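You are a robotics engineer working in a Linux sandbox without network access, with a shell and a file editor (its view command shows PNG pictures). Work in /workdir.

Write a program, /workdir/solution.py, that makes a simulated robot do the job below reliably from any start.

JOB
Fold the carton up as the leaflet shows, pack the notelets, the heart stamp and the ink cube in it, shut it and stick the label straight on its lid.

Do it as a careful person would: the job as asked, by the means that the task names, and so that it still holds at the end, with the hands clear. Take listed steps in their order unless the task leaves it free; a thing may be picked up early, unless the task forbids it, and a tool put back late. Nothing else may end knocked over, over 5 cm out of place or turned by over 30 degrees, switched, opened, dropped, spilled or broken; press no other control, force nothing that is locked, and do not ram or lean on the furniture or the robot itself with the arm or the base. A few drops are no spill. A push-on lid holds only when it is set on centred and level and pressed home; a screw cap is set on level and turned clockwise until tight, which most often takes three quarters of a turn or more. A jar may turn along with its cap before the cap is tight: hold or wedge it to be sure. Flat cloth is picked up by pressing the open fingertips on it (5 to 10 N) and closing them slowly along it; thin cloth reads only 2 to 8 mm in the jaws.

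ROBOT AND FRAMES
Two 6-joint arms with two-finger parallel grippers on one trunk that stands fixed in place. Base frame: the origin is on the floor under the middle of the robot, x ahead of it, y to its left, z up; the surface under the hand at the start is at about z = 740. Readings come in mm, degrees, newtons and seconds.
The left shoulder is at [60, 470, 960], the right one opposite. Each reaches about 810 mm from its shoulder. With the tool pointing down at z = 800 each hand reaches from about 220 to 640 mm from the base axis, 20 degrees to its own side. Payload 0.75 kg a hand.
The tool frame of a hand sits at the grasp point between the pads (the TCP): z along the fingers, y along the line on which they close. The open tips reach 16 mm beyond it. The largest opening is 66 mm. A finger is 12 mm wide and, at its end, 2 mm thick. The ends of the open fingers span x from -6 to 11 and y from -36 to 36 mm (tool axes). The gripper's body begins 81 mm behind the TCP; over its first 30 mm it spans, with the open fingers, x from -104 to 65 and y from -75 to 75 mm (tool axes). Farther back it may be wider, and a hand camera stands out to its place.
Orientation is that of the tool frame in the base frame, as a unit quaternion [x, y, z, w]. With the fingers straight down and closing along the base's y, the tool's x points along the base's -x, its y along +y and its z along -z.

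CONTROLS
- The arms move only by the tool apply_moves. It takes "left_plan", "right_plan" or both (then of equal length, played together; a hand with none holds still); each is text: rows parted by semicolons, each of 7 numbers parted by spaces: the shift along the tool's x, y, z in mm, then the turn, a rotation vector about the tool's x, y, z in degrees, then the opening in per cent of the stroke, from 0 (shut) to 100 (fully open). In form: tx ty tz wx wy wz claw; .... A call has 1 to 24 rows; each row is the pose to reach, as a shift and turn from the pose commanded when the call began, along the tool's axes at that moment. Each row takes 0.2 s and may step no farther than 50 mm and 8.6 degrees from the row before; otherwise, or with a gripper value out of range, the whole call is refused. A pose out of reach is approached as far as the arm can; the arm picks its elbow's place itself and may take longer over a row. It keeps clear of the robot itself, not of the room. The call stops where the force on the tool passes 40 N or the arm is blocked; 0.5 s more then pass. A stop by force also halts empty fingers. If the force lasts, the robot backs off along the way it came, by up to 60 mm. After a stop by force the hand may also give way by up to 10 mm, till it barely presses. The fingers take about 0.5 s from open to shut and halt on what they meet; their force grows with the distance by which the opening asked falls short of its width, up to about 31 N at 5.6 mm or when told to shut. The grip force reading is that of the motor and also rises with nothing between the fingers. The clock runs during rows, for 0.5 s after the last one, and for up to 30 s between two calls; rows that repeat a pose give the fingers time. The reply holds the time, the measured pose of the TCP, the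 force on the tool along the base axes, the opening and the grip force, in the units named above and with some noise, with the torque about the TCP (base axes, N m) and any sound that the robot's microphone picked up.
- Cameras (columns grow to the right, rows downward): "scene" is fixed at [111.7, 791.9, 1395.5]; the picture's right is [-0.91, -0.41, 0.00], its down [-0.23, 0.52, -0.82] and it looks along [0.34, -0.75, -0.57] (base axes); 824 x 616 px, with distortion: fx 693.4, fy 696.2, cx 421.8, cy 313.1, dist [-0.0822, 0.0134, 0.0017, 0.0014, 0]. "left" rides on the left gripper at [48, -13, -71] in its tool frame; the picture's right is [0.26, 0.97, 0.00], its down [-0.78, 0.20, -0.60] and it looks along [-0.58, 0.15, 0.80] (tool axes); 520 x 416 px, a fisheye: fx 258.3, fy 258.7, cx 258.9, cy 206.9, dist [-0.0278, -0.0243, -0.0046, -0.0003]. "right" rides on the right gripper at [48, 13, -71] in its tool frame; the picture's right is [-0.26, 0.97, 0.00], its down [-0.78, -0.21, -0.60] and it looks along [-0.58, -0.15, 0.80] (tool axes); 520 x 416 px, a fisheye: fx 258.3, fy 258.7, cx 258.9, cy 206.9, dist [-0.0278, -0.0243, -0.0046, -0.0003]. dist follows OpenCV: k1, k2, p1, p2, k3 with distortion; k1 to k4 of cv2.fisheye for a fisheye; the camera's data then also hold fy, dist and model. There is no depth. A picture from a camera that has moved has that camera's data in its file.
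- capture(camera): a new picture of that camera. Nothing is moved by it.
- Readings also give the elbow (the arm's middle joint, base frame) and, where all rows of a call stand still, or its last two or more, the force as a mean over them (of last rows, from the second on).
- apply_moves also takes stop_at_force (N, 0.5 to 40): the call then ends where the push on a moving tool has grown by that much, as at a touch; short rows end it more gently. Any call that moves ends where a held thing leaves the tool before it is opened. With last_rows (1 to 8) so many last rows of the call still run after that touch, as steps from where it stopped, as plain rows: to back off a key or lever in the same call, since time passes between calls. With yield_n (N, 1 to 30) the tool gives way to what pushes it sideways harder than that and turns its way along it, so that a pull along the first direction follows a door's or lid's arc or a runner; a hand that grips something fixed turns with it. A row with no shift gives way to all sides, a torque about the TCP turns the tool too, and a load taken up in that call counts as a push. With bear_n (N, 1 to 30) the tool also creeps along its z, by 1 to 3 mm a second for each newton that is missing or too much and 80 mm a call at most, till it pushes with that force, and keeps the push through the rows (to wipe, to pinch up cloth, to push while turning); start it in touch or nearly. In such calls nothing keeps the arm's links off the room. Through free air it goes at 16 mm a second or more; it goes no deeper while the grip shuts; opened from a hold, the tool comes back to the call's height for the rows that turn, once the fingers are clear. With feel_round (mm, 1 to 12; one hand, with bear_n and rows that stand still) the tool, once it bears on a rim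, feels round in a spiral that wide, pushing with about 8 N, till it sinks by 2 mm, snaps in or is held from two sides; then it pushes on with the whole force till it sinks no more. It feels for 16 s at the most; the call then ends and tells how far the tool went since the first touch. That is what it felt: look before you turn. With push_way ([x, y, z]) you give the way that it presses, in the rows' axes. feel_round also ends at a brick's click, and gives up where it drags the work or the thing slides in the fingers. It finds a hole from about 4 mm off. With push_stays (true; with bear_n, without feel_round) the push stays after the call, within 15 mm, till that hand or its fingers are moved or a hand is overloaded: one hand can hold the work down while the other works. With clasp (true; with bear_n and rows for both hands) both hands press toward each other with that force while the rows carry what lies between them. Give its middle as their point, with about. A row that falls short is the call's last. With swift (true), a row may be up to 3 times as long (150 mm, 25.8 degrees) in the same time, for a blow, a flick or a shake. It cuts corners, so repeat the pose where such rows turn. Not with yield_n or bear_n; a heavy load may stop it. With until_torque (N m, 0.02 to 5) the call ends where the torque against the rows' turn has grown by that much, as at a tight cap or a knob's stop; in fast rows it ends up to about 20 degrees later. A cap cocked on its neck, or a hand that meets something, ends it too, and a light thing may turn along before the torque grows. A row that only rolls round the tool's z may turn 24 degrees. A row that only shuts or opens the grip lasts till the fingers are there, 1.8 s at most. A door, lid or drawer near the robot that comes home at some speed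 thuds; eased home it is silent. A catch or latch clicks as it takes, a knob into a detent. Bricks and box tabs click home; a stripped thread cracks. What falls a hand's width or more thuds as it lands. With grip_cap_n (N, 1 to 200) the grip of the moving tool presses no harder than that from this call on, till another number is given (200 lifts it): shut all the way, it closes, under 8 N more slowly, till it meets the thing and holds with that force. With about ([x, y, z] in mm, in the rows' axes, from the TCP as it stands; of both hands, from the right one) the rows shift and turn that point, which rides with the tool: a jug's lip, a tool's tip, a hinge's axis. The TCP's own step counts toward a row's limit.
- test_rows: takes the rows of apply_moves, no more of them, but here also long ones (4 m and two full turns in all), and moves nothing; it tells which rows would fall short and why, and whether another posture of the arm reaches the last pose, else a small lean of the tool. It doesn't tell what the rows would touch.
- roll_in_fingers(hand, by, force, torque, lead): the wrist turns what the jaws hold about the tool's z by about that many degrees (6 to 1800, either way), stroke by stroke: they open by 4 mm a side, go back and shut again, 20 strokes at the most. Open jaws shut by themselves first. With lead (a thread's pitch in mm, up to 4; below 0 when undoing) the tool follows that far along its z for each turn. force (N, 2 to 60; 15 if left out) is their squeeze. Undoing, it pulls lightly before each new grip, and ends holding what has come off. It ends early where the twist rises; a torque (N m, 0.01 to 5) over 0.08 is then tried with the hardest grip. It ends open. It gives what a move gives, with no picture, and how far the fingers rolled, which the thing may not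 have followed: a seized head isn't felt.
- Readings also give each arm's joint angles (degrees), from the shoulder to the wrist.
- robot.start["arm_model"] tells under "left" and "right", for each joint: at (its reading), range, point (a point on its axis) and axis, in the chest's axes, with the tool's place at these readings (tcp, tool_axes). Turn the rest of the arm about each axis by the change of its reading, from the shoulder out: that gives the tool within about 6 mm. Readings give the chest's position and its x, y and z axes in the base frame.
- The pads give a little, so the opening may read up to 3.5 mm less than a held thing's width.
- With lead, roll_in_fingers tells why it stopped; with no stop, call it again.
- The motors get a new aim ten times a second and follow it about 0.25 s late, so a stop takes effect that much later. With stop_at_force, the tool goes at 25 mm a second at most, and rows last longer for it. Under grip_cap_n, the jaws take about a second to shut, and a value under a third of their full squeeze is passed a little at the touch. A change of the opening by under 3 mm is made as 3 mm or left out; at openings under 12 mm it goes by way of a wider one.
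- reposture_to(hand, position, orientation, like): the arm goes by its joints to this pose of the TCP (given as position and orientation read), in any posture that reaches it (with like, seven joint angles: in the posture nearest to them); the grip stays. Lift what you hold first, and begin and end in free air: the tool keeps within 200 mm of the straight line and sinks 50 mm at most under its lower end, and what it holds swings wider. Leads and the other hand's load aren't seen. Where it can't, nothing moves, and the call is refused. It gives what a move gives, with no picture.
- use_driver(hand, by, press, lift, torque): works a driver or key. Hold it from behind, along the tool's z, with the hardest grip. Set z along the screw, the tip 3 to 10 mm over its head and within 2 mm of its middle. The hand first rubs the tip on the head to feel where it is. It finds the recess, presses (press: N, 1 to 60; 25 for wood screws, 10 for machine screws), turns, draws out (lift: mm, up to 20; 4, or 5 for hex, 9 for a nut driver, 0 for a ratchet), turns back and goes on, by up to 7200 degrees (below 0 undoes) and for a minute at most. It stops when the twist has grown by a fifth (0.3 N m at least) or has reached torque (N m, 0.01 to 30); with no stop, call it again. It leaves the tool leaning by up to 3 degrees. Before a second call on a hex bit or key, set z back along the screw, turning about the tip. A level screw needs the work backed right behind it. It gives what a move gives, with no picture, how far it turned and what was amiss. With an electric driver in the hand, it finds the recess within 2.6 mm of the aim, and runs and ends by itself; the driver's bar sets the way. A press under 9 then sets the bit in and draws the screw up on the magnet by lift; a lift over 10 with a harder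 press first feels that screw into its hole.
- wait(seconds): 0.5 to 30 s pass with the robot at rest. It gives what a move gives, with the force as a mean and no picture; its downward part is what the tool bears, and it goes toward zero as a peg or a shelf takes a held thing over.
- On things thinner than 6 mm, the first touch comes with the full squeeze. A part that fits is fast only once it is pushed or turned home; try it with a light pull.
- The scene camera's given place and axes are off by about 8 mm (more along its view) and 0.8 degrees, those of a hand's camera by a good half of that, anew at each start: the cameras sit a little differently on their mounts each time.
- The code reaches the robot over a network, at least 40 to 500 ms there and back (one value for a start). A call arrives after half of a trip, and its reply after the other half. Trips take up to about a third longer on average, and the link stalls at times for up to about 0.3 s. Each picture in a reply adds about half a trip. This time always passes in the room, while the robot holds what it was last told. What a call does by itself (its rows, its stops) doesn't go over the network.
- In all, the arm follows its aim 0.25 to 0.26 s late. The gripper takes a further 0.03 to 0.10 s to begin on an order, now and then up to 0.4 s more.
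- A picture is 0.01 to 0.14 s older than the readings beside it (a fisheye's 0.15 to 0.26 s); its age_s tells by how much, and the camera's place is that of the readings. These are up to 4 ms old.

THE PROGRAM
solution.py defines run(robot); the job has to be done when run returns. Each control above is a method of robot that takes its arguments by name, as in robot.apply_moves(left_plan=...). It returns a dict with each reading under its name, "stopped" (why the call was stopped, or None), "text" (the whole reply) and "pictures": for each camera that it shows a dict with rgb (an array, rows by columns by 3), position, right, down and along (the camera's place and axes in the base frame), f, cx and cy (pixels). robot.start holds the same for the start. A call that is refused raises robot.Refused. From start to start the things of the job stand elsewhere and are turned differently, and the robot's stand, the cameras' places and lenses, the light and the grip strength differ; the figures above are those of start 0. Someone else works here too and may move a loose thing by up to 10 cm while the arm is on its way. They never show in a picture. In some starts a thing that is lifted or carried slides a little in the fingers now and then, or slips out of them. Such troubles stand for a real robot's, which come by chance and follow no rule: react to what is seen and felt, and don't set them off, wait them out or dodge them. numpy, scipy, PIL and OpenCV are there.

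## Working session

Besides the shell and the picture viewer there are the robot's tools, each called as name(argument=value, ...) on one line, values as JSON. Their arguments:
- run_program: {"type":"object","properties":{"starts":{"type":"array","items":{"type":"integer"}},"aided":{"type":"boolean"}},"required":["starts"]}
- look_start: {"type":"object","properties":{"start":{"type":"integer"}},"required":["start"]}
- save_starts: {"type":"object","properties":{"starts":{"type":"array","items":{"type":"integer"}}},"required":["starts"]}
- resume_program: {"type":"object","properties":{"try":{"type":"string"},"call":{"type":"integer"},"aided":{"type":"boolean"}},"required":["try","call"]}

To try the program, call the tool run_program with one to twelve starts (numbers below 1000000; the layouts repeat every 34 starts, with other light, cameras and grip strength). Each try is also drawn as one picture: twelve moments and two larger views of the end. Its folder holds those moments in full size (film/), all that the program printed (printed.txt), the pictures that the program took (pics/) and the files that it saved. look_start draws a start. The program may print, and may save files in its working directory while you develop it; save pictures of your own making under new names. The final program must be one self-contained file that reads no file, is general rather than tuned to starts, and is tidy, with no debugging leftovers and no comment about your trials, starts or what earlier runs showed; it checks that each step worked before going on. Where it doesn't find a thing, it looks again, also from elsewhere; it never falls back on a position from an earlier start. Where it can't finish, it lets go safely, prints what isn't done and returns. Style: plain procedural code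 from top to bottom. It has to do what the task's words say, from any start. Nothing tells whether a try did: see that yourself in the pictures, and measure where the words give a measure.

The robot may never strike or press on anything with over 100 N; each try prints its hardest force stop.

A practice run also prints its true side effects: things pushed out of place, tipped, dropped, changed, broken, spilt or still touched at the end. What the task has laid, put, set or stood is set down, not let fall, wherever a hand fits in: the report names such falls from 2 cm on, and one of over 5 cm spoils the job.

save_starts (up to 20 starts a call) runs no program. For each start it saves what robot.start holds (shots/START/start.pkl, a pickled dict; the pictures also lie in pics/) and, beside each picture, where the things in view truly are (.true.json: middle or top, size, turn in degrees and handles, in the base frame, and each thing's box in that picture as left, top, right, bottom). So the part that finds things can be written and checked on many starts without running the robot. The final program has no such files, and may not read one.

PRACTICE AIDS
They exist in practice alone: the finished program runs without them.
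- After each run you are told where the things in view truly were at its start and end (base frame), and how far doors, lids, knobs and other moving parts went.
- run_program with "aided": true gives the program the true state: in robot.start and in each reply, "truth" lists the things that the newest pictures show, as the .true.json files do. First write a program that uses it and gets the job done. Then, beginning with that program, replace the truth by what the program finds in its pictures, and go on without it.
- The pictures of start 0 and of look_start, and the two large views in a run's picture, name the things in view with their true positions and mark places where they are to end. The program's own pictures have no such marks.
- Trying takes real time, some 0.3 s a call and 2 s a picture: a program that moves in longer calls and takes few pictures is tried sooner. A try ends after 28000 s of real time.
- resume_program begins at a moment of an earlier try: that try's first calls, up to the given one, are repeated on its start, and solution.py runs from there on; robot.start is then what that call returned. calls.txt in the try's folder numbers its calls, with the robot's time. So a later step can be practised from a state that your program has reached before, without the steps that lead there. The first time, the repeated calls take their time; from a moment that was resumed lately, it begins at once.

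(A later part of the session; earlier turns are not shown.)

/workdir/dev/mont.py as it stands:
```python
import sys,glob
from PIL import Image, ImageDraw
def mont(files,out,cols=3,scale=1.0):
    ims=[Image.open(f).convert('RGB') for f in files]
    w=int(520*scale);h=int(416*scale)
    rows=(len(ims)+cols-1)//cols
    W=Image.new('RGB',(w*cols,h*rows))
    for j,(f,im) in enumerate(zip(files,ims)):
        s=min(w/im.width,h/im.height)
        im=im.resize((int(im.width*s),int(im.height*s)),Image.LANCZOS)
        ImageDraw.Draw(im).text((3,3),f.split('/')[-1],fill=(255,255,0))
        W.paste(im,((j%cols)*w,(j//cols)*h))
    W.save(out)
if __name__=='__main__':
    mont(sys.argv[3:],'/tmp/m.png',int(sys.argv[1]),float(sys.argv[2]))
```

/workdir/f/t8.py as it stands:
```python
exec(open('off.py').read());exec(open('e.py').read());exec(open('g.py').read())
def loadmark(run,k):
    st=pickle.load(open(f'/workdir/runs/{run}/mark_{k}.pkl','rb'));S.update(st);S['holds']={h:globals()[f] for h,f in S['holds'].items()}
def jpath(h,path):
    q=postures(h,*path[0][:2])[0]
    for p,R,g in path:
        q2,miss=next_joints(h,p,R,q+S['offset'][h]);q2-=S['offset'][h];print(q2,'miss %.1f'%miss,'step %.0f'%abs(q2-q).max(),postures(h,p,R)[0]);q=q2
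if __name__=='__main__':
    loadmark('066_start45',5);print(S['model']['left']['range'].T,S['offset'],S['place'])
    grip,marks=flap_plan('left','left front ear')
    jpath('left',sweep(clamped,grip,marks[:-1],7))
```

```bash
cd /workdir/f; sed -n 380,760p g.py; cat dbg.py
```

```text
    q, spare = postures(h, np.array([take[0], back(take, 0, 50)[0]]), np.array([take[1]] * 2))
    ease = min(spare.min() - 1.5, q[:, 4].min() - 8, (np.minimum(others, walls.query(balls[:, :3])[0]) - balls[:, 3]).min() - 2,
               (walls.query(inside[:, :3])[0] - inside[:, 3]).min())
    return price(ease) + style[0] / 20 + abs(q[0] - postures(h, *put[:2])[0]).max() / 100


def take(h, name):
    view_thing(h, name)
    turns = (0, 180) if name == 'notelets' else (0, 90, 180, 270)
    costs = {style: grasp_cost(h, name, style) for style in product(range(0, 36, 5), (-90, 90), turns)}
    style = arrange(costs, lambda style: [(h, put_path(name, style))], costs.get)
    travel(h, back(take_pose(name, style), 0, 45))
    if spot_again(h, name) > 12:
        raise Failed('the %s has been moved' % name)
    style = min([style[:2] + (turn,) for turn in turns], key=lambda style: np.linalg.norm(take_pose(name, style)[1] - aim(h)[1]))
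    pose = take_pose(name, style)
    go(h, back(pose, 0, 25), pose, step=15)
    settle(h, 1.5, 2)
    go(h, opened(pose, 0), rest=4, grip_cap_n=20)
    if not -5 < opening(h) - SIZE[name][0] < 3:
        raise Failed('the %s is not well between the fingers' % name)
    S['load'][h] = name, style, pose
    del S['things'][name]
    go(h, back(pose, 0, 40)[:2], step=15, rest=0)


def still_held(h, name):
    if opening(h) < SIZE[name][0] - 8 or S['reply'][h + '_grip_force'] < 5:
        del S['load'][h]
        raise Failed('the %s has slipped out of the fingers' % name)


def pack(name, h='right'):
    release()
    visit(OTHER[h], parked(OTHER[h]))
    if h not in S['load']:
        take(h, name)
    still_held(h, name)
    style, size = S['load'][h][1], SIZE[name]
    carry(h, lambda: put_path(name, style))
    still_held(h, name)
    pose = put_pose(name, style)
    go(h, back(pose, 62)[:2])
    settle(h, 1, 3)
    pose = (pose[0] - slid(h, name, style),) + pose[1:]
    go(h, back(pose, 50)[:2], pose[:2], step=12)
    still_held(h, name)
    go(h, pose, rest=2, grip_cap_n=200)
    del S['load'][h]
    go(h, back(pose, 65), step=15, rest=0)
    middle = at(*slot_of(name), 0, np.eye(3), point=np.zeros(3))[0][:2]
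    spot, likeness = find_top(look(h), name, TABLE + CARD + size[2], middle - 45, middle + 45)
    if likeness < 0.65 or np.linalg.norm(spot[:2] - middle) > 15:
        raise Failed('the %s does not lie in its place in the carton' % name)
    S['packed'].append(name)


def slid(h, name, style):
    """How far the thing in the fingers sits to the side of where it was gripped."""
    p, R = now(h)
    top = p + R @ PADS + [0, 0, SIZE[name][2] - 12]
    spot, likeness = find_top(look(h), name, top[2], top[:2] - 40, top[:2] + 40)
    shift = np.r_[spot[:2] - top[:2], 0]
    return shift - R[:, 1] * (shift @ R[:, 1]) if likeness > 0.65 and np.linalg.norm(shift) < 16 else np.zeros(3)


def pack_cubes():
    cubes = [name for name in ('heart stamp', 'ink cube') if name not in S['packed']]
    shoulder = S['model']['right']['point'][1]
    return sorted(cubes, key=lambda name: -np.linalg.norm(S['things'][name][0] - shoulder))


# ---------------------------------------------------------------- shutting the lid

RAISED = 15    # the lid's angle while its tuck flap is folded under
TUCKED = 128   # far enough for the tuck flap to pass the front wall, with spring left in it to hold the lid


def lid_way(angle):
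    return np.array([np.sin(np.radians(angle)), -np.cos(np.radians(angle))])


def fork(h, mark):
    """The rear fingertip on the lid's outer face, near its end. A mark is the lid's angle, the lean and the opening."""
    lid, lean, width = mark
    v, z = np.array([46, 51.75]) - 89.5 * lid_way(lid) + 27 * lid_way(max(lid, lean)) + 0.8 * lid_way(max(lid, lean) + 90)
    return finger_at(SIDE[h] * 15, v, z, rot('x', lean) @ tilt(SIDE[h] * 12, 0, own(h)), [0, 1, 0], width)


def vee(h, mark):
    """One fingertip on the lid and one on the tuck flap, each at a fixed distance from their crease. A mark is the two angles."""
    lid, tuck = mark
    d = 27 * lid_way(lid) + 0.8 * lid_way(lid + 90) - 26 * lid_way(lid + tuck - 180) - 0.8 * lid_way(lid + tuck - 270)
    return fork(h, (lid, np.degrees(np.arctan2(d[1], d[0])), np.linalg.norm(d)))


def width_for(h, tuck):
    """The opening that gives the tuck flap this angle, with the fingertips where they have come to lie on the card."""
    R = frame(S['place'])[1].T @ now(h)[1]
    rear, front = [local(h, pad(R, [0, way, 0], opening(h) - 1.6))[1:] - [46, 51.75] for way in (1, -1)]
    a, b = 89.5 - np.linalg.norm(rear), np.linalg.norm(front - 89.5 * unit(rear))
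    return np.sqrt(a * a + b * b + 2 * a * b * np.cos(np.radians(tuck))) + 1.6


def shut_paths(h):
    """The way to the lid, on to the tuck flap, the fold that takes it under, the way down into the carton, off the flap, and the last push."""
    lid = min(S['angles']['lid'], -14)
    p, R, grip = fork(h, (lid, 2, 66))
    start = (p + frame(S['place'])[1] @ [0, 9, 0], R, grip)
    return [[back(start, 0, 65), start],
            sweep(fork, h, [(lid, 2, 66), (-12, 0, 66), (RAISED, -14, 66), (RAISED, -41, 66)], 6.5) + [vee(h, (RAISED, 56))] * 2,
            sweep(vee, h, [(RAISED, 56), (RAISED, 110)], 7), sweep(vee, h, [(RAISED, TUCKED), (72, TUCKED)], 4.5),
            sweep(fork, h, [(72, 45, 26), (73, 20, 34), (74, 0, 44), (74, 0, 58)], 7), sweep(fork, h, [(74, 0, 58), (91, 0, 58)], 3.2)]


def fold_under(h, path):
    """Squeeze the tuck flap toward the lid while pushing down, so that the two do not slip out of the fingers."""
    for force in (3, 6, 9):
        bear = {h: ([0, 0, -force], TIP)}
        follow({h: path}, push=bear)
        for _ in range(3):
            if 18 < width_for(h, TUCKED - 4) < opening(h):
                follow({h: [opened(vee(h, (RAISED, TUCKED)), min(width_for(h, TUCKED), opening(h) - 3) - 0.5)]}, push=bear, rest=2)
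        if opening(h) < width_for(h, TUCKED - 8):
            follow({h: [vee(h, (RAISED, TUCKED))[:2] + (S['grip'][h],)]}, push={h: ([0, 0, -2], TIP)})
            return
        follow({h: [opened(path[0], 60)] * 3})
    raise Failed('the tuck flap slips out of the fingers')


def shut_lid():
    """Fold the tuck flap under between the fingers, lead it in behind the front wall and press the lid down."""
    if S['angles']['lid'] < 15:
        S['unsure'] = {'lid': (-55, 15)}
        h = prepare(HANDS, lambda h: [sum(shut_paths(h), [])[::2]], on_side)
        observe(h)
        behind, upright, under, down, out, home = shut_paths(h)
        S['unsure'], bear = {'lid': (-55, 92)}, {h: ([0, 0, -3], TIP)}
        travel(h, behind[0])
        go(h, behind[1], step=18, rest=0)
        follow({h: upright}, rest=0)
        fold_under(h, under)
        S['angles'].update(lid=RAISED, tuck=TUCKED)
        release()
        follow({h: [pose[:2] + (S['grip'][h],) for pose in down]}, push=bear, rest=0)
        follow({h: out}, push=bear, rest=0)
        follow({h: home}, push={h: ([0, 0, -6], TIP)}, rest=2)
        wait(6)
        S['angles'].update(lid=90, tuck=90)
        press(h, [0, 0, 2])
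        follow({h: [back(now(h), 0, z) + (S['grip'][h],) for z in (5, 12, 30, 60)]}, rest=0)
        observe(h)
    if S['angles']['lid'] < 80:
        raise Failed('the lid does not stay shut')
    S['angles'].update(lid=90, tuck=90)


# ---------------------------------------------------------------- the label

LID_TOP, LABEL_SPOT, HANGS = 50.5, (20, 0), 58   # the label stands out of the fingers by HANGS
LABEL_STYLES = list(product((55, 62), (0, -12, 12, -24, 24, -32), (180, 0)))


def jaw(site, mark):
    """The lower fingertip at a mark (along the label, up, opening). A site is an origin, the label's axes and a style: slope, slant, camera side."""
    (origin, M, (slope, slant, side)), (along, up, width) = site, mark
    R = M @ rot('x', 90 - slope) @ rot('y', -slant) @ tilt(0, 0, side)
    return origin + M @ [0, along, up] - R @ pad(R, -M[:, 1], width), R, width / 0.66


def feeder_site(style):
    centre, M, _ = S['things']['label']
    return centre - 35 * M[:, 1], M, style


def lid_site(style, aside=0):
    origin, M = frame(S['place'])
    return origin + M @ [LABEL_SPOT[0] + aside, LABEL_SPOT[1] + 35, LID_TOP], M, style


def lay_pose(site, mark):
    """The label's far end at the site while the fingers sink; a mark is the slope of the label's chord and the length that stands out."""
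    chord = mark[1] * (1 - np.radians(min(site[2][0] - mark[0], 42)) ** 2 / 10)
    return jaw(site, (-chord * np.cos(np.radians(mark[0])), chord * np.sin(np.radians(mark[0])), 0))


def free_pose(site, hangs, up, width):
    """The upper finger presses the label's near end on, so that the lower one can open away from its glue."""
    along = 25 - 0.945 * hangs - width * np.sin(np.radians(98))
    return jaw(site[:2] + ((98,) + site[2][1:],), (along, up - width * np.cos(np.radians(98)), width))


def lay_path(style):
    site = lid_site(style)
    return [back(lay_pose(site, (style[0], HANGS)), 0, 40), lay_pose(site, (7, HANGS)), free_pose(site, HANGS, 0, 24), free_pose(site, HANGS, 30, 44)]


def peel_cost(h, style):
    path = [jaw(feeder_site(style), mark) for mark in [(-8, 35, 30), (-6, -7, 30), (10, 3, 0), (32, 80, 0)]]
    balls = np.vstack([hand_at(h, pose) for pose in path])
    gaps = np.min([box_gap(balls[:, :3], *thing) for key, thing in S['things'].items() if key not in ('label', 'feeder')], 0) - balls[:, 3]
    ease = min(joint_ease([(h, path)], S['place'][None])[0], gaps.min() - 4)
    return price(ease) + abs(style[1]) / 12 + (style[0] - 55) / 7


def peel_label(h):
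    """Take the label by the end that hangs over the feeder's edge and peel it off."""
    view_thing(h, 'label')
    costs = {style: peel_cost(h, style) for style in LABEL_STYLES}
    style = arrange(costs, lambda style: [(h, lay_path(style))], costs.get)
    travel(h, jaw(feeder_site(style), (-8, 35, 30)))
    if spot_again(h, 'label') > 12:
        raise Failed('the label has been moved')
    site = feeder_site(style)
    go(h, jaw(site, (-8, 20, 30)), jaw(site, (-6, -7, 30)), step=15)
    settle(h, 0.8, 3)
    go(h, jaw(site, (4.5, -7, 30)), jaw(site, (10, 3, 30)), step=4)
    follow({h: sweep(jaw, site, [(10, 3, 30), (14, 8, 0)], 4.5)}, rest=3, grip_cap_n=200)
    go(h, *[jaw(site, mark) for mark in [(17, 20, 0), (27, 42, 0), (35, 65, 0), (30, 90, 0)]], step=6)
    del S['things']['label']
    S['load'][h] = 'label', style, jaw(site, (10, 3, 0))


def label_in_hand(h, style):
    """Show the held label to the other hand; returns the style that lays it straight, the fingers' place across it and its free length."""
    travel(h, jaw((np.array([350, 50, TABLE + 175]), rot('z', 180), (60, style[1] / 2, style[2])), (0, 0, 0)))
    visit(OTHER[h], over(350, -60, 130, tilt(22, 0, 0)))
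    p, R = now(h)
    M = R @ (rot('y', -style[1]) @ tilt(0, 0, style[2])).T @ rot('x', -90)
    pic = look(OTHER[h])
    pic['pose'] = M.T @ (pic['pose'][0] - p - R @ TIP), M.T @ pic['pose'][1]
    spot, likeness = find_top(pic, 'peeled label', 0, (-55, -30), (55, 80))
    turn = (spot[3] + 180) % 360 - 180
    if likeness < 0.52 or abs(turn) > 30:
        return None
    aside, along, _ = -rot('z', -turn) @ spot[:3]
    if abs(turn) < 2 and np.hypot(aside, 35 - along - HANGS) < 7:
        return style, 0, HANGS
    return (style[0], style[1] + turn, style[2]), aside, 35 - along


def stick_label(h='left'):
    watcher = OTHER[h]
    if h not in S['load']:
        peel_label(h)
    stand_aside(watcher)
    held = label_in_hand(h, S['load'][h][1])
    if held is None and any(spot_thing(look(k), 'label') for k in HANDS):
        del S['load'][h]
        raise Failed('the label has stayed on the feeder')
    style, aside, hangs = held or (S['load'][h][1], 0, HANGS)
    carry(h, lambda: lay_path(style))
    stand_aside(watcher)
    site = lid_site(style, aside)
    first = lay_pose(site, (style[0], hangs))
    go(h, back(first, 0, 28), back(first, 0, 13), step=8)
    settle(h, 1.2, 2)
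    del S['load'][h]
    go(h, back(first, 0, 4), step=3, rest=0)
    follow({h: sweep(lay_pose, site, [(style[0] + 4, hangs), (7, hangs)], 3.5)})
    follow({h: [jaw(site, (-0.945 * hangs, 6.5, width)) for width in (5, 12, 18, 24)]})
    go(h, free_pose(site, hangs, 3, 24), rest=0, turn=5)
    pushing = {h: ([0, 0, -8], pad(aim(h)[1], site[1][:, 1], 24))}
    follow({h: [free_pose(site, hangs, 0, width) for width in (24, 24, 24, 24, 28, 32, 36, 40, 44)]}, push=pushing, rest=2)
    go(h, free_pose(site, hangs, 8, 44), step=4, rest=0)
    go(h, free_pose(site, hangs, 40, 44), step=10, rest=0)


def on_label(v, up, width, side):
    return at(LABEL_SPOT[0], LABEL_SPOT[1] + v, LID_TOP - 1.6 + 0.04 * v + up, tilt(0, -8, side), width / 0.66)


def smooth_label():
    """Press the label on all over and check how it lies."""
    h, side = arrange(list(product(HANDS, (-90, 90))), lambda way: [(way[0], [on_label(v, 0, 38, way[1]) for v in (28, -28)])])
    observe(OTHER[h])
    travel(h, on_label(28, 30, 13, side))
    for width, v in product((13, 38), (28, 14, 0, -14, -28)):
        go(h, back(aim(h), 0, 10), back(aim(h), 0, 11), on_label(v, 11, width, side), on_label(v, 2, width, side), step=15, rest=0)
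        follow({h: [on_label(v, 0, width, side)] * 3}, push={h: ([0, 0, -6], TIP)}, rest=0)
    go(h, on_label(-28, 8, 38, side), on_label(-28, 70, 66, side), rest=0)
    observe(h, front_view)
    origin, M = frame(S['place'])
    spot, likeness = find_top(look(h), 'peeled label', TABLE + LID_TOP, origin[:2] - 110, origin[:2] + 110)
    if likeness < 0.7:
        raise Failed('the label is not seen on the lid')
    turn = (spot[3] - S['place'][2] + 180) % 360 - 180
    if abs(turn) > 5:
        print('The label sits %.0f degrees askew.' % abs(turn))


# ---------------------------------------------------------------- the job

def back_off():
    """Open the hands that carry nothing and draw both clear of the carton."""
    for h in HANDS:
        if h not in S['holds'] and now(h)[0][2] < TABLE + 210:
            press(h, [0, 0, 0])
            pose = now(h) + (S['grip'][h] if h in S['load'] else min(100, opening(h) / 0.66 + 30),)
            follow({h: [pose] * 3})
            for away in (back(pose, 35, 15), back(pose, 0, 40)):
                if posture(h, *away[:2]) is not None:
                    go(h, away, step=12, rest=0)
                    break
    release()


def insist(step, *arguments):
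    """Do a step; after a mishap, back off, look again and begin it anew."""
    for attempt in range(5):
        try:
            if attempt:
                back_off()
                if step is not survey:
                    observe('right' if 'left' in S['load'] else 'left')
            step(*arguments)
            S.update(unsure={}, shunned=[])
            return
        except (Failed, S['robot'].Refused) as trouble:
            print('Trouble:', trouble)
            if attempt:
                S['shunned'].append(S['place'])
    raise Failed('five attempts have failed')


def withdraw():
    """Put back what a hand still carries and take both hands clear."""
    for h, (_, _, pose) in list(S['load'].items()):
        travel(h, back(pose, 0, 45))
        go(h, pose[:2], step=12)
        del S['load'][h]
        go(h, opened(pose, 66), back(opened(pose, 66), 0, 60), rest=2)
    back_off()
    for h in HANDS:
        visit(h, view_pose(h, ASIDE))


def pack_cube():
    pack(S['load']['right'][0] if S['load'] else pack_cubes()[0])


def run(robot):
    begin(robot)
    steps = [('finding the things', survey)]
    steps += [('raising the %s wall' % wall, raise_wall, wall) for wall in ('back', 'front')]
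    steps += [('setting the back wall upright', set_back_wall), ('setting the front wall upright', set_front_wall)]
    steps += [('folding in the %s %s ear' % key, fold_flap, '%s %s ear' % key) for key in product(HANDS, ('front', 'back'))]
    steps += [('raising the %s side' % h, raise_side, h) for h in ('right', 'left')]
    steps += [('rolling in the %s side' % h, roll_side, h) for h in ('left', 'right')]
    steps += [('folding the ' + name, fold_flap, name) for name in ('right wing', 'left wing', 'tuck')]
    steps += [('packing the notelets', pack, 'notelets'), ('packing the first cube', pack_cube), ('packing the second cube', pack_cube)]
    steps += [('shutting the lid', shut_lid), ('sticking the label on', stick_label), ('pressing the label down', smooth_label)]
    try:
        while steps:
            insist(*steps[0][1:])
            del steps[0]
    except Failed:
        print('Not done:', '; '.join(step[0] for step in steps))
    try:
        withdraw()
    except (Failed, robot.Refused) as trouble:
        print('The hands could not be taken clear:', trouble)


# ---------------------------------------------------------------- development aids
import pickle, os, sys, time
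np.set_printoptions(precision=1, suppress=True, linewidth=220)
HIGH = 100; MOCK = False; RESUME = None; STOP = 99; TRUE = {}; LOG = []; QUIET = False
def short(n): return ''.join(w[0] for w in n.split()) if ' ' in n else n[:2]
def long_name(n): return n[7:].replace(' wall top',' top').replace(' lid wing',' wing').replace(' wall','').replace(' flap','')
def true_place(truth):
    T={t['name']:t for t in truth or []}
    K={'carton':(0,0),'carton front wall':(0,-46),'carton back wall':(0,46),'carton left outer wall':(-75.7,0),'carton right outer wall':(75.7,0)}
    N=[n for n in T if n in K]
    if 'carton' not in T and len(N)<2: return None
    if 'carton' in T and len(N)<3: return np.r_[T['carton']['centre'][:2],T['carton']['yaw']]
    A=np.array([K[n] for n in N],float);B=np.array([T[n].get('pivot',T[n]['centre'])[:2] for n in N])
    a=(A-A.mean(0))@[1,1j];b=(B-B.mean(0))@[1,1j];yaw=np.angle((b*a.conj()).sum())
    if 'carton' in T: yaw=np.radians(T['carton']['yaw']+np.clip((np.degrees(yaw)-T['carton']['yaw']+180)%360-180,-.5,.5))
    c=B.mean(0)@[1,1j]-np.exp(1j*yaw)*(A.mean(0)@[1,1j])
    return np.array([c.real,c.imag,np.degrees(yaw)])
class Spy:
    def __init__(s,robot): s.r=robot;s.start=robot.start;s.Refused=robot.Refused;s.n=0;s.truth=robot.start.get('truth');s.t=0
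    def __getattr__(s,name):
        f=getattr(s.r,name)
        def g(**kw):
            r=f(**kw);s.n+=1;s.truth=r.get('truth');s.t=r.get('time',s.t)
            TRUE.update({t['name']:t for t in s.truth or []})
            if not MOCK and 'left_position' in r and S.get('offset'):
                old=S['reply'];S['reply']=r;o,M=frame(S['place'])
                say('   %d %s %s'%(s.n,[fr.f_code.co_name for fr in frames()][::-1][-3:],' '.join('%s%s e%s w%.1f g%.0f f%s'%(h[0],local(h),M.T@(now(h)[0]+now(h)[1]@TIP-aim(h)[0]-aim(h)[1]@TIP),opening(h),r[h+'_grip_force'],np.array(r[h+'_ft_force']).round()) for h in HANDS if local(h)[2]<HIGH))+' '+' '.join('%s=%.0f'%(short(long_name(t['name'])),t['now']) for t in s.truth or [] if 'now' in t and t['name'].startswith('carton') and abs(t['now'])>3),False);S['reply']=old
            for k in r:
                if not k.startswith(('left_','right_','chest','left joints','right joints')) and k not in('text','time','truth','pictures','taken','stops so far') and r[k]: say('   NOTE %d %s %s'%(s.n,k,str(r[k])[:150]),k!='heard' or r[k]!='click')
            return r
        return g
def frames():
    f=sys._getframe(2)
    while f:
        if f.f_code.co_name not in('g','send','follow','wrapped','<module>','insist','run','_run','<lambda>') and f.f_globals is globals(): yield f
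        f=f.f_back
_print=print
def say(text,loud=True):
    if loud and (MOCK or text.startswith(('Trouble','end','Not done','The '))): _print(text[:110])
    if loud and not MOCK:
        with open('loud.txt','a') as f: f.write(text+'\n')
    if not MOCK:
        with open('log.txt','a') as f: f.write(text+'\n')
TROUBLES=[0,3]
def print(*a):
    say(' '.join(map(str,a)))
    if a[0]=='Trouble:' and not MOCK:
        TROUBLES[0]+=1
        if TROUBLES[0]>=TROUBLES[1]: raise SystemExit
_track,_observe,_insist,_run,_spot_thing,_calibrate,_best_place,_drag,_look,_label_in_hand,_slid,_find_top=track,observe,insist,run,spot_thing,calibrate,best_place,drag,look,label_in_hand,slid,find_top
LAST={}
def track(pics,place,angles,unsure):
    fit=_track(pics,place,angles,unsure);LAST['q']=fit[2]
    pickle.dump(dict(pic={k:v for k,v in pics[0].items() if k not in('rgb','pink','light','card','hidden','small','fingers')},place=place,angles=angles,unsure=unsure,fit=fit,truth=S['robot'].truth),open('trk_%d.pkl'%S['robot'].n,'wb'))
    return fit
def look(h):
    pic=_look(h);pic['n']=S['robot'].n;return pic
def observe(h,*a):
    if MOCK:
        view=a[0] if a else parked
        if len(a)>1 and a[1] and not visit(h,a[1](h)): print('Trouble: no second view')
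        if view: visit(h,view(h))
        look(h);return 0
    try: return _observe(h,*a)
    finally:
        t=S['robot'].truth or [];p=true_place(t);T={long_name(x['name']):x['now'] for x in t if 'now' in x and x['name'].startswith('carton')}
        bad={k for k in T if k in S['angles'] and abs(T[k]-S['angles'][k])>7}
        e=None if p is None else S['place']-p
        say(' [%d] %s q%.2f %s e%s %s'%(S['robot'].n,h[0],LAST.get('q',0),S['place'].round().astype(int),e,' '.join('%s %.0f/%.0f'%(short(k),S['angles'][k],T.get(k,np.nan)) for k in NAMES if k in S['unsure'] or k in bad)),not QUIET or LAST.get('q',0)<.7 or bool(bad&set(S['unsure'])))
def spot_thing(pic,name,*a):
    ok=_spot_thing(pic,name,*a)
    if ok and name in TRUE: say('   spot %s %.2f e%s'%(name,LAST['like'],(S['things'][name][0]-TRUE[name]['centre'])),bool(a))
    elif not ok: say('   no %s %.2f [%d]'%(name,LAST['like'],pic['n']),bool(a))
    return ok
def find_top(pic,name,z,low,high):
    if MOCK: return np.r_[(np.array(low)+high)/2,z,S['place'][2]],.9
    r=_find_top(pic,name,z,low,high);LAST['like']=r[1];say('   top %s %s %.2f [%d] true %s'%(name,r[0],r[1],pic['n'],{k:TRUE[name].get(k) for k in('centre','yaw','tilt')} if name in TRUE else ''),False)
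    pickle.dump(dict(pic={k:v for k,v in pic.items() if k not in('rgb','pink','light','card','hidden','small','fingers')},args=(name,z,low,high),r=r),open('top_%d_%s.pkl'%(pic['n'],name[:3]),'wb'));return r
def calibrate(groups):
    r=_calibrate(groups);p=true_place(list(TRUE.values()))
    print('   cal',[len(g[1]) for g in groups],'misfit %.1f'%r[1],r[0],'e',None if p is None else r[0]-p);return r
def best_place(*a):
    r=_best_place(*a);LAST.setdefault('costs',[]).append(r[0]);return r
def drag(goal,way):
    print('   drag',S['place'].round(),'->',goal.round(),' '.join(h[0]+':'+f.__name__[3:] for h,f in way.items()),'cost %.0f'%min(LAST['costs']));LAST['costs']=[];_drag(goal,way)
def label_in_hand(h,style):
    r=_label_in_hand(h,style) if not MOCK else (style,0,57);print('   in hand',style,r,'%.2f'%LAST.get('like',0));return r
def slid(h,name,style):
    r=_slid(h,name,style);print('   slid',style,r,'%.2f'%LAST.get('like',0));return r
COUNT=[0]
def insist(step,*a):
    k=COUNT[0];COUNT[0]+=1;R=S['robot']
    if RESUME and k<RESUME[1]: return
    if k>=STOP: raise SystemExit
    if not MOCK: pickle.dump(dict({key:v for key,v in S.items() if key not in('robot','reply','holds')},n=R.n,holds={h:f.__name__ for h,f in S['holds'].items()},reply={key:v for key,v in S['reply'].items() if key!='pictures'}),open('mark_%d.pkl'%k,'wb'))
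    t0=time.process_time();LAST['costs']=[];n0=R.n;TROUBLES[0]=0
    if not MOCK: print('#%d'%k,step.__name__,*a,'call',R.n,'t %.0f'%R.t)
    _insist(step,*a)
    if MOCK: print('#%d'%k,step.__name__,*a,'t %.0f'%R.t,'cpu %.0f'%(time.process_time()-t0),'cost %.0f'%min(LAST['costs'][-2:] or [0]),list(S['holds']))
_begin=begin
def begin(robot):
    _begin(robot) if not RESUME else S.update(robot=robot)
    if RESUME:
        st=pickle.load(open('/workdir/runs/%s/mark_%d.pkl'%RESUME,'rb'));robot.n=st.pop('n');S.update(st)
        if 'hold' in st: S['holds']=dict([st['hold']] if st['hold'] else [])
        S['holds']={h:globals()[f] for h,f in S['holds'].items()}
def run(robot):
    if MOCK: exec(open('/workdir/f/fake.py').read(),globals())
    try: _run(Spy(robot))
    except SystemExit: pass
    if not MOCK: print('end call',S['robot'].n,'t %.0f'%S['robot'].t)
_width_for=width_for
def width_for(h,t):
    r=_width_for(h,t);say('   width for %d: %.1f now %.1f'%(t,r,opening(h)),False);return r
```

```bash
cd /workdir/runs; ls 077_start121 | head -50 | tr '\n' ' '; echo; tail -25 077_start121/loud.txt; grep -n "top peeled" 077_start*/log.txt | cut -c1-200; cat /workdir/f/t19.py; cat /workdir/f/lg
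```

```text
calls.txt film film.png log.txt loud.txt mark_0.pkl mark_1.pkl mark_10.pkl mark_11.pkl mark_12.pkl mark_13.pkl mark_14.pkl mark_15.pkl mark_16.pkl mark_17.pkl mark_18.pkl mark_19.pkl mark_2.pkl mark_20.pkl mark_21.pkl mark_3.pkl mark_4.pkl mark_5.pkl mark_6.pkl mark_7.pkl mark_8.pkl mark_9.pkl pics printed.txt solution.py top_4_hea.pkl top_4_ink.pkl top_4_not.pkl top_686_not.pkl top_689_not.pkl top_701_not.pkl top_706_not.pkl top_710_hea.pkl top_713_hea.pkl top_727_hea.pkl top_732_hea.pkl top_736_ink.pkl top_739_ink.pkl top_751_ink.pkl top_756_ink.pkl top_802_lab.pkl top_805_lab.pkl top_817_pee.pkl top_863_pee.pkl top_8_lab.pkl 
#16 pack notelets call 680 t 1173
   spot notelets 0.95 e[-2.3  4.4  0. ]
   spot notelets 0.90 e[-2.   4.2  0. ]
   slid (5, 90, 0) [0.8 0.  0. ] 0.75
#17 pack_cube call 706 t 1214
   spot heart stamp 0.96 e[-2.2  3.5  0. ]
   spot heart stamp 0.96 e[-1.1  3.3  0. ]
   slid (15, 90, 90) [ 2.6  0.1 -0. ] 0.76
#18 pack_cube call 732 t 1252
   spot ink cube 0.90 e[-1.   3.3  0.5]
   spot ink cube 0.87 e[0.3 3.5 0.5]
   TRAVEL right spare 0 first 21 last 3
   slid (0, 90, 90) [0. 0. 0.] 0.49
#19 shut_lid call 756 t 1288
   drag [357. -14. -89.] -> [ 368.  -56. -100.] l:wall cost 4
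#20 stick_label call 799 t 1370
   spot label 0.92 e[-3.2  2.5  0.2]
   spot label 0.89 e[-3.1  2.7  0.2]
   in hand (62, 24, 0) ((62, 24, 0), 0, 58) 0.82
#21 smooth_label call 832 t 1432
Trouble: the label is not seen on the lid
Trouble: the label is not seen on the lid
   drag [ 377.  -46. -105.] -> [ 404.  -72. -105.] r:lid cost 0
Trouble: the label is not seen on the lid
end call 955 t 1598
077_start105/log.txt:763:   top peeled label [-3.3 26.5  0.   0. ] 0.86 [711] true 
077_start105/log.txt:811:   top peeled label [377.3  30.1 790.5 261.8] 0.85 [757] true 
077_start106/log.txt:754:   top peeled label [-1.4 22.7  0.  -0.1] 0.86 [704] true 
077_start106/log.txt:803:   top peeled label [348.9 108.2 790.5 288.8] 0.83 [751] true 
077_start107/log.txt:877:   top peeled label [ 2.2 25.7  0.   0.2] 0.84 [816] true 
077_start107/log.txt:924:   top peeled label [399.5  19.1 790.5 285.9] 0.70 [861] true 
077_start107/log.txt:980:   top peeled label [383.    5.2 790.5 285.3] 0.74 [915] true 
077_start109/log.txt:773:   top peeled label [ 0.2 26.   0.   0.3] 0.86 [718] true 
077_start109/log.txt:820:   top peeled label [359.5  71.7 790.5 291.5] 0.83 [763] true 
077_start110/log.txt:814:   top peeled label [-0.5 27.5  0.  -0.2] 0.77 [756] true 
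077_start110/log.txt:863:   top peeled label [341.2 158.9 790.5 288. ] 0.83 [803] true 
077_start111/log.txt:781:   top peeled label [-2.5 19.4  0.   0.1] 0.85 [723] true 
077_start111/log.txt:829:   top peeled label [365.3  36.7 790.5 258.2] 0.85 [769] true 
077_start116/log.txt:907:   top peeled label [ 1.2 25.7  0.  -0.4] 0.87 [836] true 
077_start116/log.txt:955:   top peeled label [377.8  21.  790.5 254.2] 0.78 [882] true 
077_start117/log.txt:880:   top peeled label [-6.4 24.6  0.  -0. ] 0.82 [820] true 
077_start117/log.txt:928:   top peeled label [388.8 -10.2 790.5 298.6] 0.82 [866] true 
077_start120/log.txt:770:   top peeled label [ 3.  26.5  0.   0.1] 0.87 [712] true 
077_start120/log.txt:817:   top peeled label [390.8  19.1 790.5 293. ] 0.86 [757] true 
077_start121/log.txt:877:   top peeled label [ 0.6 25.6  0.  -0.6] 0.82 [817] true 
077_start121/log.txt:925:   top peeled label [347.4 -90.6 790.5 148.5] 0.48 [863] true 
077_start121/log.txt:964:   top peeled label [371.9 -17.5 790.5  11.1] 0.47 [901] true 
077_start121/log.txt:1020:   top peeled label [ 382.8 -100.1  790.5  173.5] 0.52 [955] true 
077_start122/log.txt:821:   top peeled label [-2.4 24.5  0.  -0.6] 0.84 [763] true 
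077_start122/log.txt:869:   top peeled label [362.   14.4 790.5 256. ] 0.85 [809] true 
077_start124/log.txt:977:   top peeled label [ 1.3 25.4  0.   0.3] 0.86 [906] true 
077_start124/log.txt:1026:   top peeled label [388.1  -4.3 790.5 292.1] 0.88 [953] true 
exec(open("t8.py").read().rsplit("if __name__",1)[0])
from PIL import Image
import json
def loadtop(f):
    d=pickle.load(open(f,'rb'));pic=d['pic'];run=f.rsplit('/',1)[0];best=None
    for g in sorted(glob.glob(run+'/pics/*_%s.json'%pic['hand'])):
        e=np.linalg.norm(np.array(json.load(open(g))['position'])-pic['position'])+abs(int(g.split('/')[-1].split('_')[0])-pic['n']*1.07)*1e-3
        if best is None or e<best[0]: best=(e,g)
    pic['rgb']=np.array(Image.open(best[1][:-4]+'png').convert('RGB'));d['file']=best[1]
    pose=pic['pose'];pic['pose']=given_pose(pic) if np.linalg.norm(pose[0]-pic['position'])>60 else pose
    shade(pic);pic['pose']=pose;return d
if __name__=='__main__':
  for run in sys.argv[1:]:
    for f in sorted(glob.glob(f'/workdir/runs/{run}/top_*.pkl'),key=lambda f:int(f.split('_')[-2])):
        if int(f.split('_')[-2])<50: continue
        d=loadtop(f);r=find_top(d['pic'],*d['args'])
        print(run,f.split('/')[-1],d['args'][0],'z %.0f'%d['args'][1],'%.2f -> %.2f'%(d['r'][1],r[1]),r[0]-d['r'][0],d['file'].split('/')[-1])
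#!/bin/bash
# lg RUN FROM TO : compact log
awk -v a=$2 -v b=$3 '{n=$1; gsub(/[^0-9]/,"",n)} $1 ~ /^[0-9]+$/ {cur=$1+0} cur>=a && cur<=b' /workdir/runs/$1/log.txt | sed "s/[][']//g" | sed -E 's/ (rt|ri|ro|rfe|rbe|lfe|lbe|lt|lo|fr|ba|lw|rw)=(8[3-9]|9[0-5])//g; s/  +/ /g' | grep -v "look, look\|NOTE [0-9]* stopped in" | cut -c1-220
```

```bash
cd /workdir/runs; grep -h "top notelets\|top heart\|top ink" 077_start1*/log.txt | grep -v "^$" | awk '{print}' | grep -E "759\.5|763\.5|760\.5" | cut -c1-170 | head -60
```

```text
   top notelets [363.5 -13.9 759.5  79.8] 0.92 [586] true {'centre': [368.0, -18.0, 751.0], 'yaw': 79.0, 'tilt': 0}
   top ink cube [372.8 -65.2 760.5 349.8] 0.74 [612] true {'centre': [378.0, -69.0, 751.0], 'yaw': -11.0, 'tilt': 0}
   top heart stamp [333.6 -59.9 763.5 350.4] 0.92 [636] true {'centre': [338.0, -64.0, 753.0], 'yaw': -10.0, 'tilt': 0}
   top notelets [372.2  23.9 759.5 109.4] 0.84 [598] true {'centre': [375.0, 23.0, 751.0], 'yaw': 109.0, 'tilt': 0}
   top ink cube [403.7 -19.1 760.5 198.8] 0.78 [623] true {'centre': [406.0, -21.0, 751.0], 'yaw': 19.0, 'tilt': 0}
   top heart stamp [366.5 -35.6 763.5  19.8] 0.91 [646] true {'centre': [369.0, -36.0, 753.0], 'yaw': 19.0, 'tilt': 0}
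   top notelets [388.8  32.1 759.5 109. ] 0.87 [705] true {'centre': [387.0, 32.0, 751.0], 'yaw': 109.0, 'tilt': 0}
   top ink cube [422.  -13.1 760.5 288.6] 0.67 [731] true {'centre': [421.0, -13.0, 751.0], 'yaw': -71.0, 'tilt': 0}
   top heart stamp [384.  -24.4 763.5 287.7] 0.92 [756] true {'centre': [383.0, -25.0, 753.0], 'yaw': -71.0, 'tilt': 0}
   top notelets [374.3  36.4 759.5 110.4] 0.91 [608] true {'centre': [376.0, 37.0, 751.0], 'yaw': 110.0, 'tilt': 0}
   top ink cube [407.   -8.  760.5 200.5] 0.79 [634] true {'centre': [409.0, -8.0, 751.0], 'yaw': 20.0, 'tilt': 0}
   top heart stamp [370.2 -22.1 763.5  20.8] 0.92 [659] true {'centre': [371.0, -22.0, 753.0], 'yaw': 20.0, 'tilt': 0}
   top notelets [356.3  35.5 759.5 111.3] 0.84 [650] true {'centre': [361.0, 35.0, 751.0], 'yaw': 111.0, 'tilt': 0}
   top ink cube [389.9  -8.8 760.5 198.3] 0.68 [673] true {'centre': [395.0, -9.0, 751.0], 'yaw': 18.0, 'tilt': 0}
   top heart stamp [351.2 -19.9 763.5  18.9] 0.94 [697] true {'centre': [356.0, -20.0, 753.0], 'yaw': 19.0, 'tilt': 0}
   top notelets [398.6  16.  759.5 108.9] 0.91 [597] true {'centre': [404.0, 13.0, 751.0], 'yaw': -71.0, 'tilt': 0}
   top ink cube [430.9 -28.2 760.5 289.2] 0.83 [623] true {'centre': [437.0, -31.0, 751.0], 'yaw': -71.0, 'tilt': 0}
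   top heart stamp [389.3 -42.9 763.5 199. ] 0.89 [649] true {'centre': [395.0, -46.0, 753.0], 'yaw': -161.0, 'tilt': 0}
   top notelets [372.3  12.1 759.5  78.8] 0.88 [655] true {'centre': [374.0, 13.0, 751.0], 'yaw': -101.0, 'tilt': 0}
   top heart stamp [382.1 -38.1 763.5 169.4] 0.87 [679] true {'centre': [384.0, -38.0, 753.0], 'yaw': 169.0, 'tilt': 0}
   top ink cube [344.2 -32.5 760.5 170.2] 0.88 [703] true {'centre': [346.0, -32.0, 751.0], 'yaw': 170.0, 'tilt': 0}
   top notelets [374.8  19.6 759.5 109.9] 0.89 [724] true {'centre': [376.0, 19.0, 751.0], 'yaw': -70.0, 'tilt': 0}
   top ink cube [405.3 -24.4 760.5 289.8] 0.82 [752] true {'centre': [407.0, -25.0, 751.0], 'yaw': -70.0, 'tilt': 0}
   top heart stamp [365.8 -39.7 763.5 289.3] 0.89 [776] true {'centre': [367.0, -41.0, 753.0], 'yaw': -71.0, 'tilt': 0}
   top notelets [361.   39.5 759.5 111.2] 0.91 [604] true {'centre': [363.0, 36.0, 751.0], 'yaw': 111.0, 'tilt': 0}
   top ink cube [394.4  -6.4 760.5  20.1] 0.83 [630] true {'centre': [396.0, -10.0, 751.0], 'yaw': 20.0, 'tilt': 0}
   top heart stamp [356.5 -21.9 763.5  20. ] 0.93 [654] true {'centre': [357.0, -25.0, 753.0], 'yaw': 19.0, 'tilt': 0}
   top notelets [358.9  12.6 759.5  90.8] 0.87 [706] true {'centre': [361.0, 9.0, 751.0], 'yaw': -90.0, 'tilt': 0}
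   top heart stamp [376.2 -37.3 763.5 181.1] 0.91 [732] true {'centre': [379.0, -41.0, 753.0], 'yaw': -179.0, 'tilt': 0}
   top ink cube [338.6 -40.1 760.5 181.3] 0.83 [756] true {'centre': [341.0, -44.0, 751.0], 'yaw': -179.0, 'tilt': 0}
   top notelets [390.3  23.6 759.5  78.6] 0.82 [640] true {'centre': [393.0, 25.0, 751.0], 'yaw': -102.0, 'tilt': 0}
   top heart stamp [393.8 -29.2 763.5 168.9] 0.91 [666] true {'centre': [397.0, -28.0, 753.0], 'yaw': 169.0, 'tilt': 0}
   top ink cube [358.6 -22.6 760.5 168.1] 0.85 [691] true {'centre': [362.0, -21.0, 751.0], 'yaw': 168.0, 'tilt': 0}
   top notelets [374.1  32.7 759.5 109.7] 0.90 [810] true {'centre': [376.0, 32.0, 751.0], 'yaw': 110.0, 'tilt': 0}
   top ink cube [409.  -12.  760.5 288.8] 0.72 [836] true {'centre': [411.0, -13.0, 751.0], 'yaw': -71.0, 'tilt': 0}
   top heart stamp [369.4 -25.8 763.5 288.6] 0.92 [860] true {'centre': [372.0, -27.0, 753.0], 'yaw': -71.0, 'tilt': 0}
```

```bash
cd /workdir/f; python3 t19.py 077_start121 077_start107 077_start110 2>&1 | cut -c1-200; cat t8.py
```

```text
077_start121 top_686_not.pkl notelets z 764 0.95 -> 0.95 [0. 0. 0. 0.] 743_right.json
077_start121 top_689_not.pkl notelets z 764 0.90 -> 0.90 [0. 0. 0. 0.] 746_right.json
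077_start121 top_701_not.pkl notelets z 822 0.75 -> 0.75 [0. 0. 0. 0.] 759_right.json
077_start121 top_706_not.pkl notelets z 760 0.87 -> 0.87 [0. 0. 0. 0.] 764_right.json
077_start121 top_710_hea.pkl heart stamp z 768 0.96 -> 0.96 [0. 0. 0. 0.] 768_right.json
077_start121 top_713_hea.pkl heart stamp z 768 0.96 -> 0.96 [0. 0. 0. 0.] 771_right.json
077_start121 top_727_hea.pkl heart stamp z 825 0.76 -> 0.76 [0. 0. 0. 0.] 785_right.json
077_start121 top_732_hea.pkl heart stamp z 764 0.91 -> 0.91 [0. 0. 0. 0.] 790_right.json
077_start121 top_736_ink.pkl ink cube z 765 0.90 -> 0.90 [0. 0. 0. 0.] 794_right.json
077_start121 top_739_ink.pkl ink cube z 765 0.87 -> 0.87 [0. 0. 0. 0.] 797_right.json
077_start121 top_751_ink.pkl ink cube z 823 0.49 -> 0.49 [0. 0. 0. 0.] 810_right.json
077_start121 top_756_ink.pkl ink cube z 760 0.83 -> 0.83 [0. 0. 0. 0.] 815_right.json
077_start121 top_802_lab.pkl label z 816 0.92 -> 0.92 [0. 0. 0. 0.] 862_left.json
077_start121 top_805_lab.pkl label z 816 0.89 -> 0.89 [0. 0. 0. 0.] 865_left.json
077_start121 top_817_pee.pkl peeled label z 0 0.82 -> 0.82 [0. 0. 0. 0.] 877_right.json
077_start121 top_863_pee.pkl peeled label z 790 0.48 -> 0.48 [0. 0. 0. 0.] 924_right.json
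077_start121 top_901_pee.pkl peeled label z 790 0.47 -> 0.47 [0. 0. 0. 0.] 963_right.json
077_start121 top_955_pee.pkl peeled label z 790 0.52 -> 0.52 [0. 0. 0. 0.] 1018_right.json
077_start107 top_683_not.pkl notelets z 764 0.93 -> 0.93 [0. 0. 0. 0.] 741_right.json
077_start107 top_686_not.pkl notelets z 764 0.94 -> 0.94 [0. 0. 0. 0.] 744_right.json
077_start107 top_700_not.pkl notelets z 820 0.67 -> 0.67 [0. 0. 0. 0.] 758_right.json
077_start107 top_705_not.pkl notelets z 760 0.87 -> 0.87 [0. 0. 0. 0.] 763_right.json
077_start107 top_709_ink.pkl ink cube z 765 0.87 -> 0.87 [0. 0. 0. 0.] 767_right.json
077_start107 top_713_ink.pkl ink cube z 765 0.87 -> 0.87 [0. 0. 0. 0.] 771_right.json
077_start107 top_726_ink.pkl ink cube z 818 0.70 -> 0.70 [0. 0. 0. 0.] 785_right.json
077_start107 top_731_ink.pkl ink cube z 760 0.67 -> 0.67 [0. 0. 0. 0.] 790_right.json
077_start107 top_735_hea.pkl heart stamp z 768 0.96 -> 0.96 [0. 0. 0. 0.] 794_right.json
077_start107 top_738_hea.pkl heart stamp z 768 0.96 -> 0.96 [0. 0. 0. 0.] 797_right.json
077_start107 top_751_hea.pkl heart stamp z 826 0.82 -> 0.82 [0. 0. 0. 0.] 810_right.json
077_start107 top_756_hea.pkl heart stamp z 764 0.92 -> 0.92 [0. 0. 0. 0.] 815_right.json
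077_start107 top_801_lab.pkl label z 816 0.81 -> 0.81 [0. 0. 0. 0.] 862_left.json
077_start107 top_804_lab.pkl label z 816 0.79 -> 0.79 [0. 0. 0. 0.] 865_left.json
077_start107 top_816_pee.pkl peeled label z 0 0.84 -> 0.84 [0. 0. 0. 0.] 877_right.json
077_start107 top_861_pee.pkl peeled label z 790 0.70 -> 0.70 [0. 0. 0. 0.] 923_left.json
077_start107 top_915_pee.pkl peeled label z 790 0.74 -> 0.74 [0. 0. 0. 0.] 978_left.json
077_start110 top_630_not.pkl notelets z 764 0.91 -> 0.91 [0. 0. 0. 0.] 687_right.json
077_start110 top_633_not.pkl notelets z 764 0.89 -> 0.89 [0. 0. 0. 0.] 691_right.json
077_start110 top_645_not.pkl notelets z 821 0.68 -> 0.68 [0. 0. 0. 0.] 703_right.json
077_start110 top_650_not.pkl notelets z 760 0.84 -> 0.84 [0. 0. 0. 0.] 708_right.json
077_start110 top_654_ink.pkl ink cube z 765 0.81 -> 0.81 [0. 0. 0. 0.] 712_right.json
077_start110 top_658_ink.pkl ink cube z 765 0.80 -> 0.80 [0. 0. 0. 0.] 716_right.json
077_start110 top_668_ink.pkl ink cube z 820 0.70 -> 0.70 [0. 0. 0. 0.] 726_right.json
077_start110 top_673_ink.pkl ink cube z 760 0.68 -> 0.68 [0. 0. 0. 0.] 732_right.json
077_start110 top_677_hea.pkl heart stamp z 768 0.96 -> 0.96 [0. 0. 0. 0.] 736_right.json
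077_start110 top_680_hea.pkl heart stamp z 768 0.97 -> 0.97 [0. 0. 0. 0.] 739_right.json
077_start110 top_692_hea.pkl heart stamp z 824 0.82 -> 0.82 [0. 0. 0. 0.] 751_right.json
077_start110 top_697_hea.pkl heart stamp z 764 0.94 -> 0.94 [0. 0. 0. 0.] 756_right.json
077_start110 top_728_lab.pkl label z 816 0.88 -> 0.88 [0. 0. 0. 0.] 788_left.json
077_start110 top_744_lab.pkl label z 816 0.90 -> 0.90 [0. 0. 0. 0.] 805_left.json
077_start110 top_756_pee.pkl peeled label z 0 0.77 -> 0.77 [-0. -0.  0.  0.] 817_right.json
077_start110 top_803_pee.pkl peeled label z 790 0.83 -> 0.83 [0. 0. 0. 0.] 865_left.json
exec(open('off.py').read());exec(open('e.py').read());exec(open('g.py').read())
def loadmark(run,k):
    st=pickle.load(open(f'/workdir/runs/{run}/mark_{k}.pkl','rb'));S.update(st);S['holds']={h:globals()[f] for h,f in S['holds'].items()}
def jpath(h,path):
    q=postures(h,*path[0][:2])[0]
    for p,R,g in path:
        q2,miss=next_joints(h,p,R,q+S['offset'][h]);q2-=S['offset'][h];print(q2,'miss %.1f'%miss,'step %.0f'%abs(q2-q).max(),postures(h,p,R)[0]);q=q2
if __name__=='__main__':
    loadmark('066_start45',5);print(S['model']['left']['range'].T,S['offset'],S['place'])
    grip,marks=flap_plan('left','left front ear')
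    jpath('left',sweep(clamped,grip,marks[:-1],7))
```

```bash
cd /workdir/runs; python3 /workdir/dev/mont.py 3 1 077_start121/pics/924_right.png 077_start121/pics/963_right.png 077_start107/pics/923_left.png 077_start107/pics/790_right.png 077_start110/pics/732_right.png 077_start121/pics/810_right.png; ls -la /tmp/m.png
```

```text
-rw-r--r-- 1 agent agent 1710587 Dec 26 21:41 /tmp/m.png
```

View /tmp/m.png

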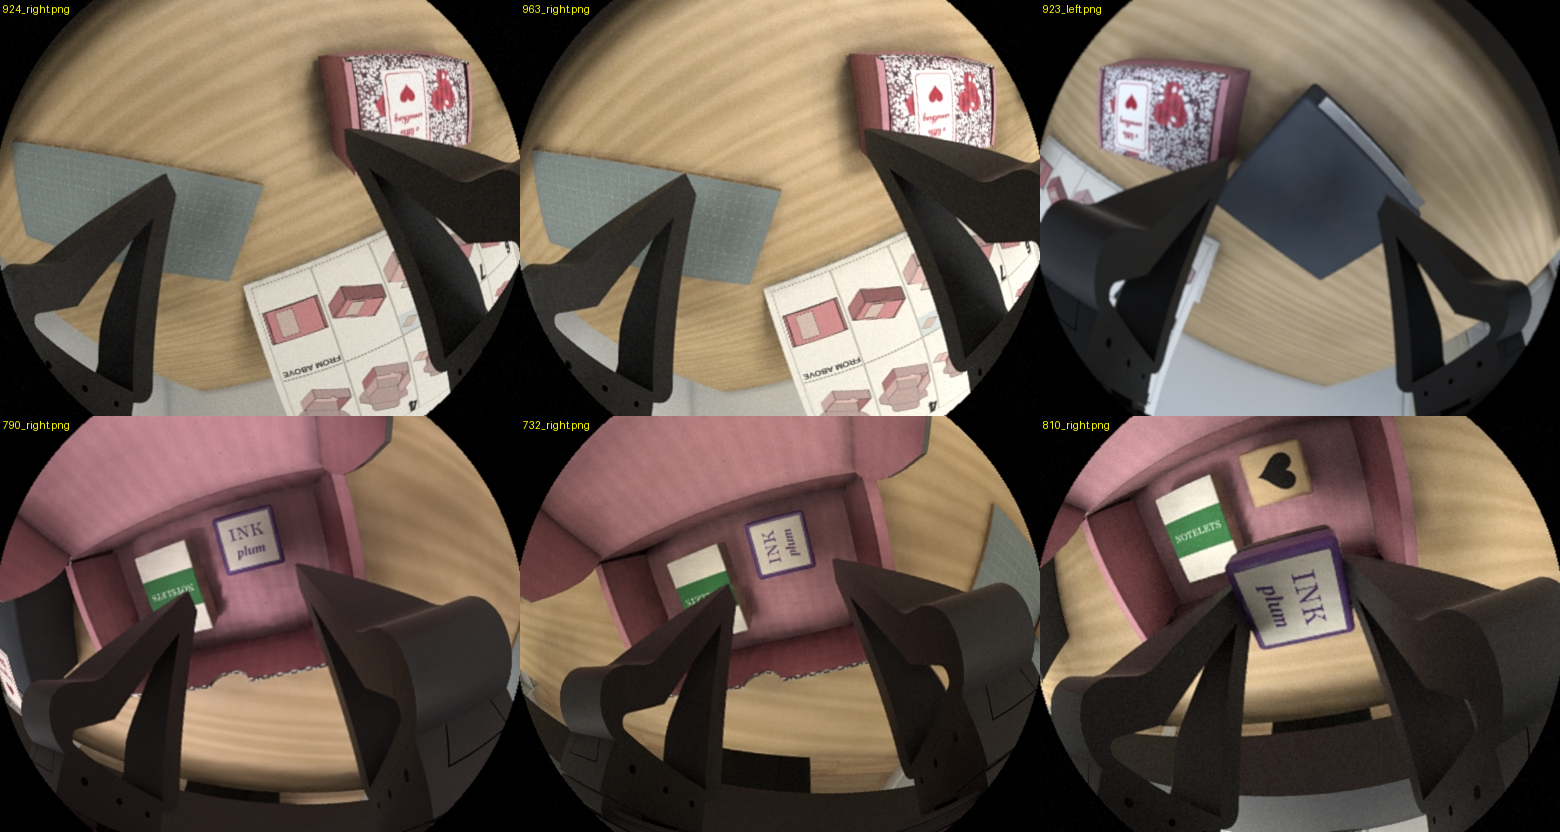

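```bash
cd /workdir/runs; for r in 077_start1*; do echo -n "$r: "; for n in notelets "heart stamp" "ink cube"; do grep "top $n" $r/log.txt | grep -o "'centre': \[[^]]*\]" | sed "s/'centre': //; s/\.0//g" | uniq | head -2 | tr '\n' ' '; echo -n " | "; done; echo; done
```

```text
077_start105: [409, -346, 755] [366, -18, 808]  | [499, -338, 757] [338, -64, 814]  | [575, -308, 755] [361, -65, 812]  | 
077_start106: [422, -428, 755] [368, 19, 815]  | [510, -407, 757] [369, -36, 816]  | [581, -366, 755] [388, -28, 813]  | 
077_start107: [290, -366, 755] [374, 26, 814]  | [376, -393, 757] [386, -26, 818]  | [458, -393, 755] [403, -18, 811]  | 
077_start109: [341, -352, 755] [369, 32, 810]  | [428, -325, 757] [372, -22, 814]  | [495, -279, 755] [395, -15, 811]  | 
077_start110: [337, -389, 755] [338, -387, 755]  | [365, -303, 758] [369, -301, 757]  | [367, -222, 757] [373, -220, 755]  | 
077_start111: [434, -346, 757] [436, -345, 755]  | [417, -435, 758] [418, -433, 757]  | [424, -516, 756] [425, -514, 755]  | 
077_start116: [484, -408, 755] [371, 15, 813]  | [404, -450, 757] [368, -36, 814]  | [346, -507, 755] [346, -32, 815]  | 
077_start117: [317, -225, 755] [370, 17, 814]  | [405, -245, 757] [371, -39, 816]  | [486, -239, 755] [393, -30, 810]  | 
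077_start120: [564, -333, 755] [354, 30, 815]  | [562, -243, 758] [562, -243, 757]  | [537, -166, 757] [537, -165, 755]  | 
077_start121: [408, -317, 755] [357, 8, 815]  | [338, -374, 757] [367, -40, 813]  | [292, -442, 755] [342, -42, 815]  | 
077_start122: [500, -455, 755] [377, 26, 808]  | [412, -479, 757] [382, -26, 814]  | [344, -523, 755] [361, -22, 814]  | 
077_start124: [285, -418, 755] [365, 28, 815]  | [353, -477, 757] [373, -27, 817]  | [428, -509, 755] [400, -16, 815]  | 
```

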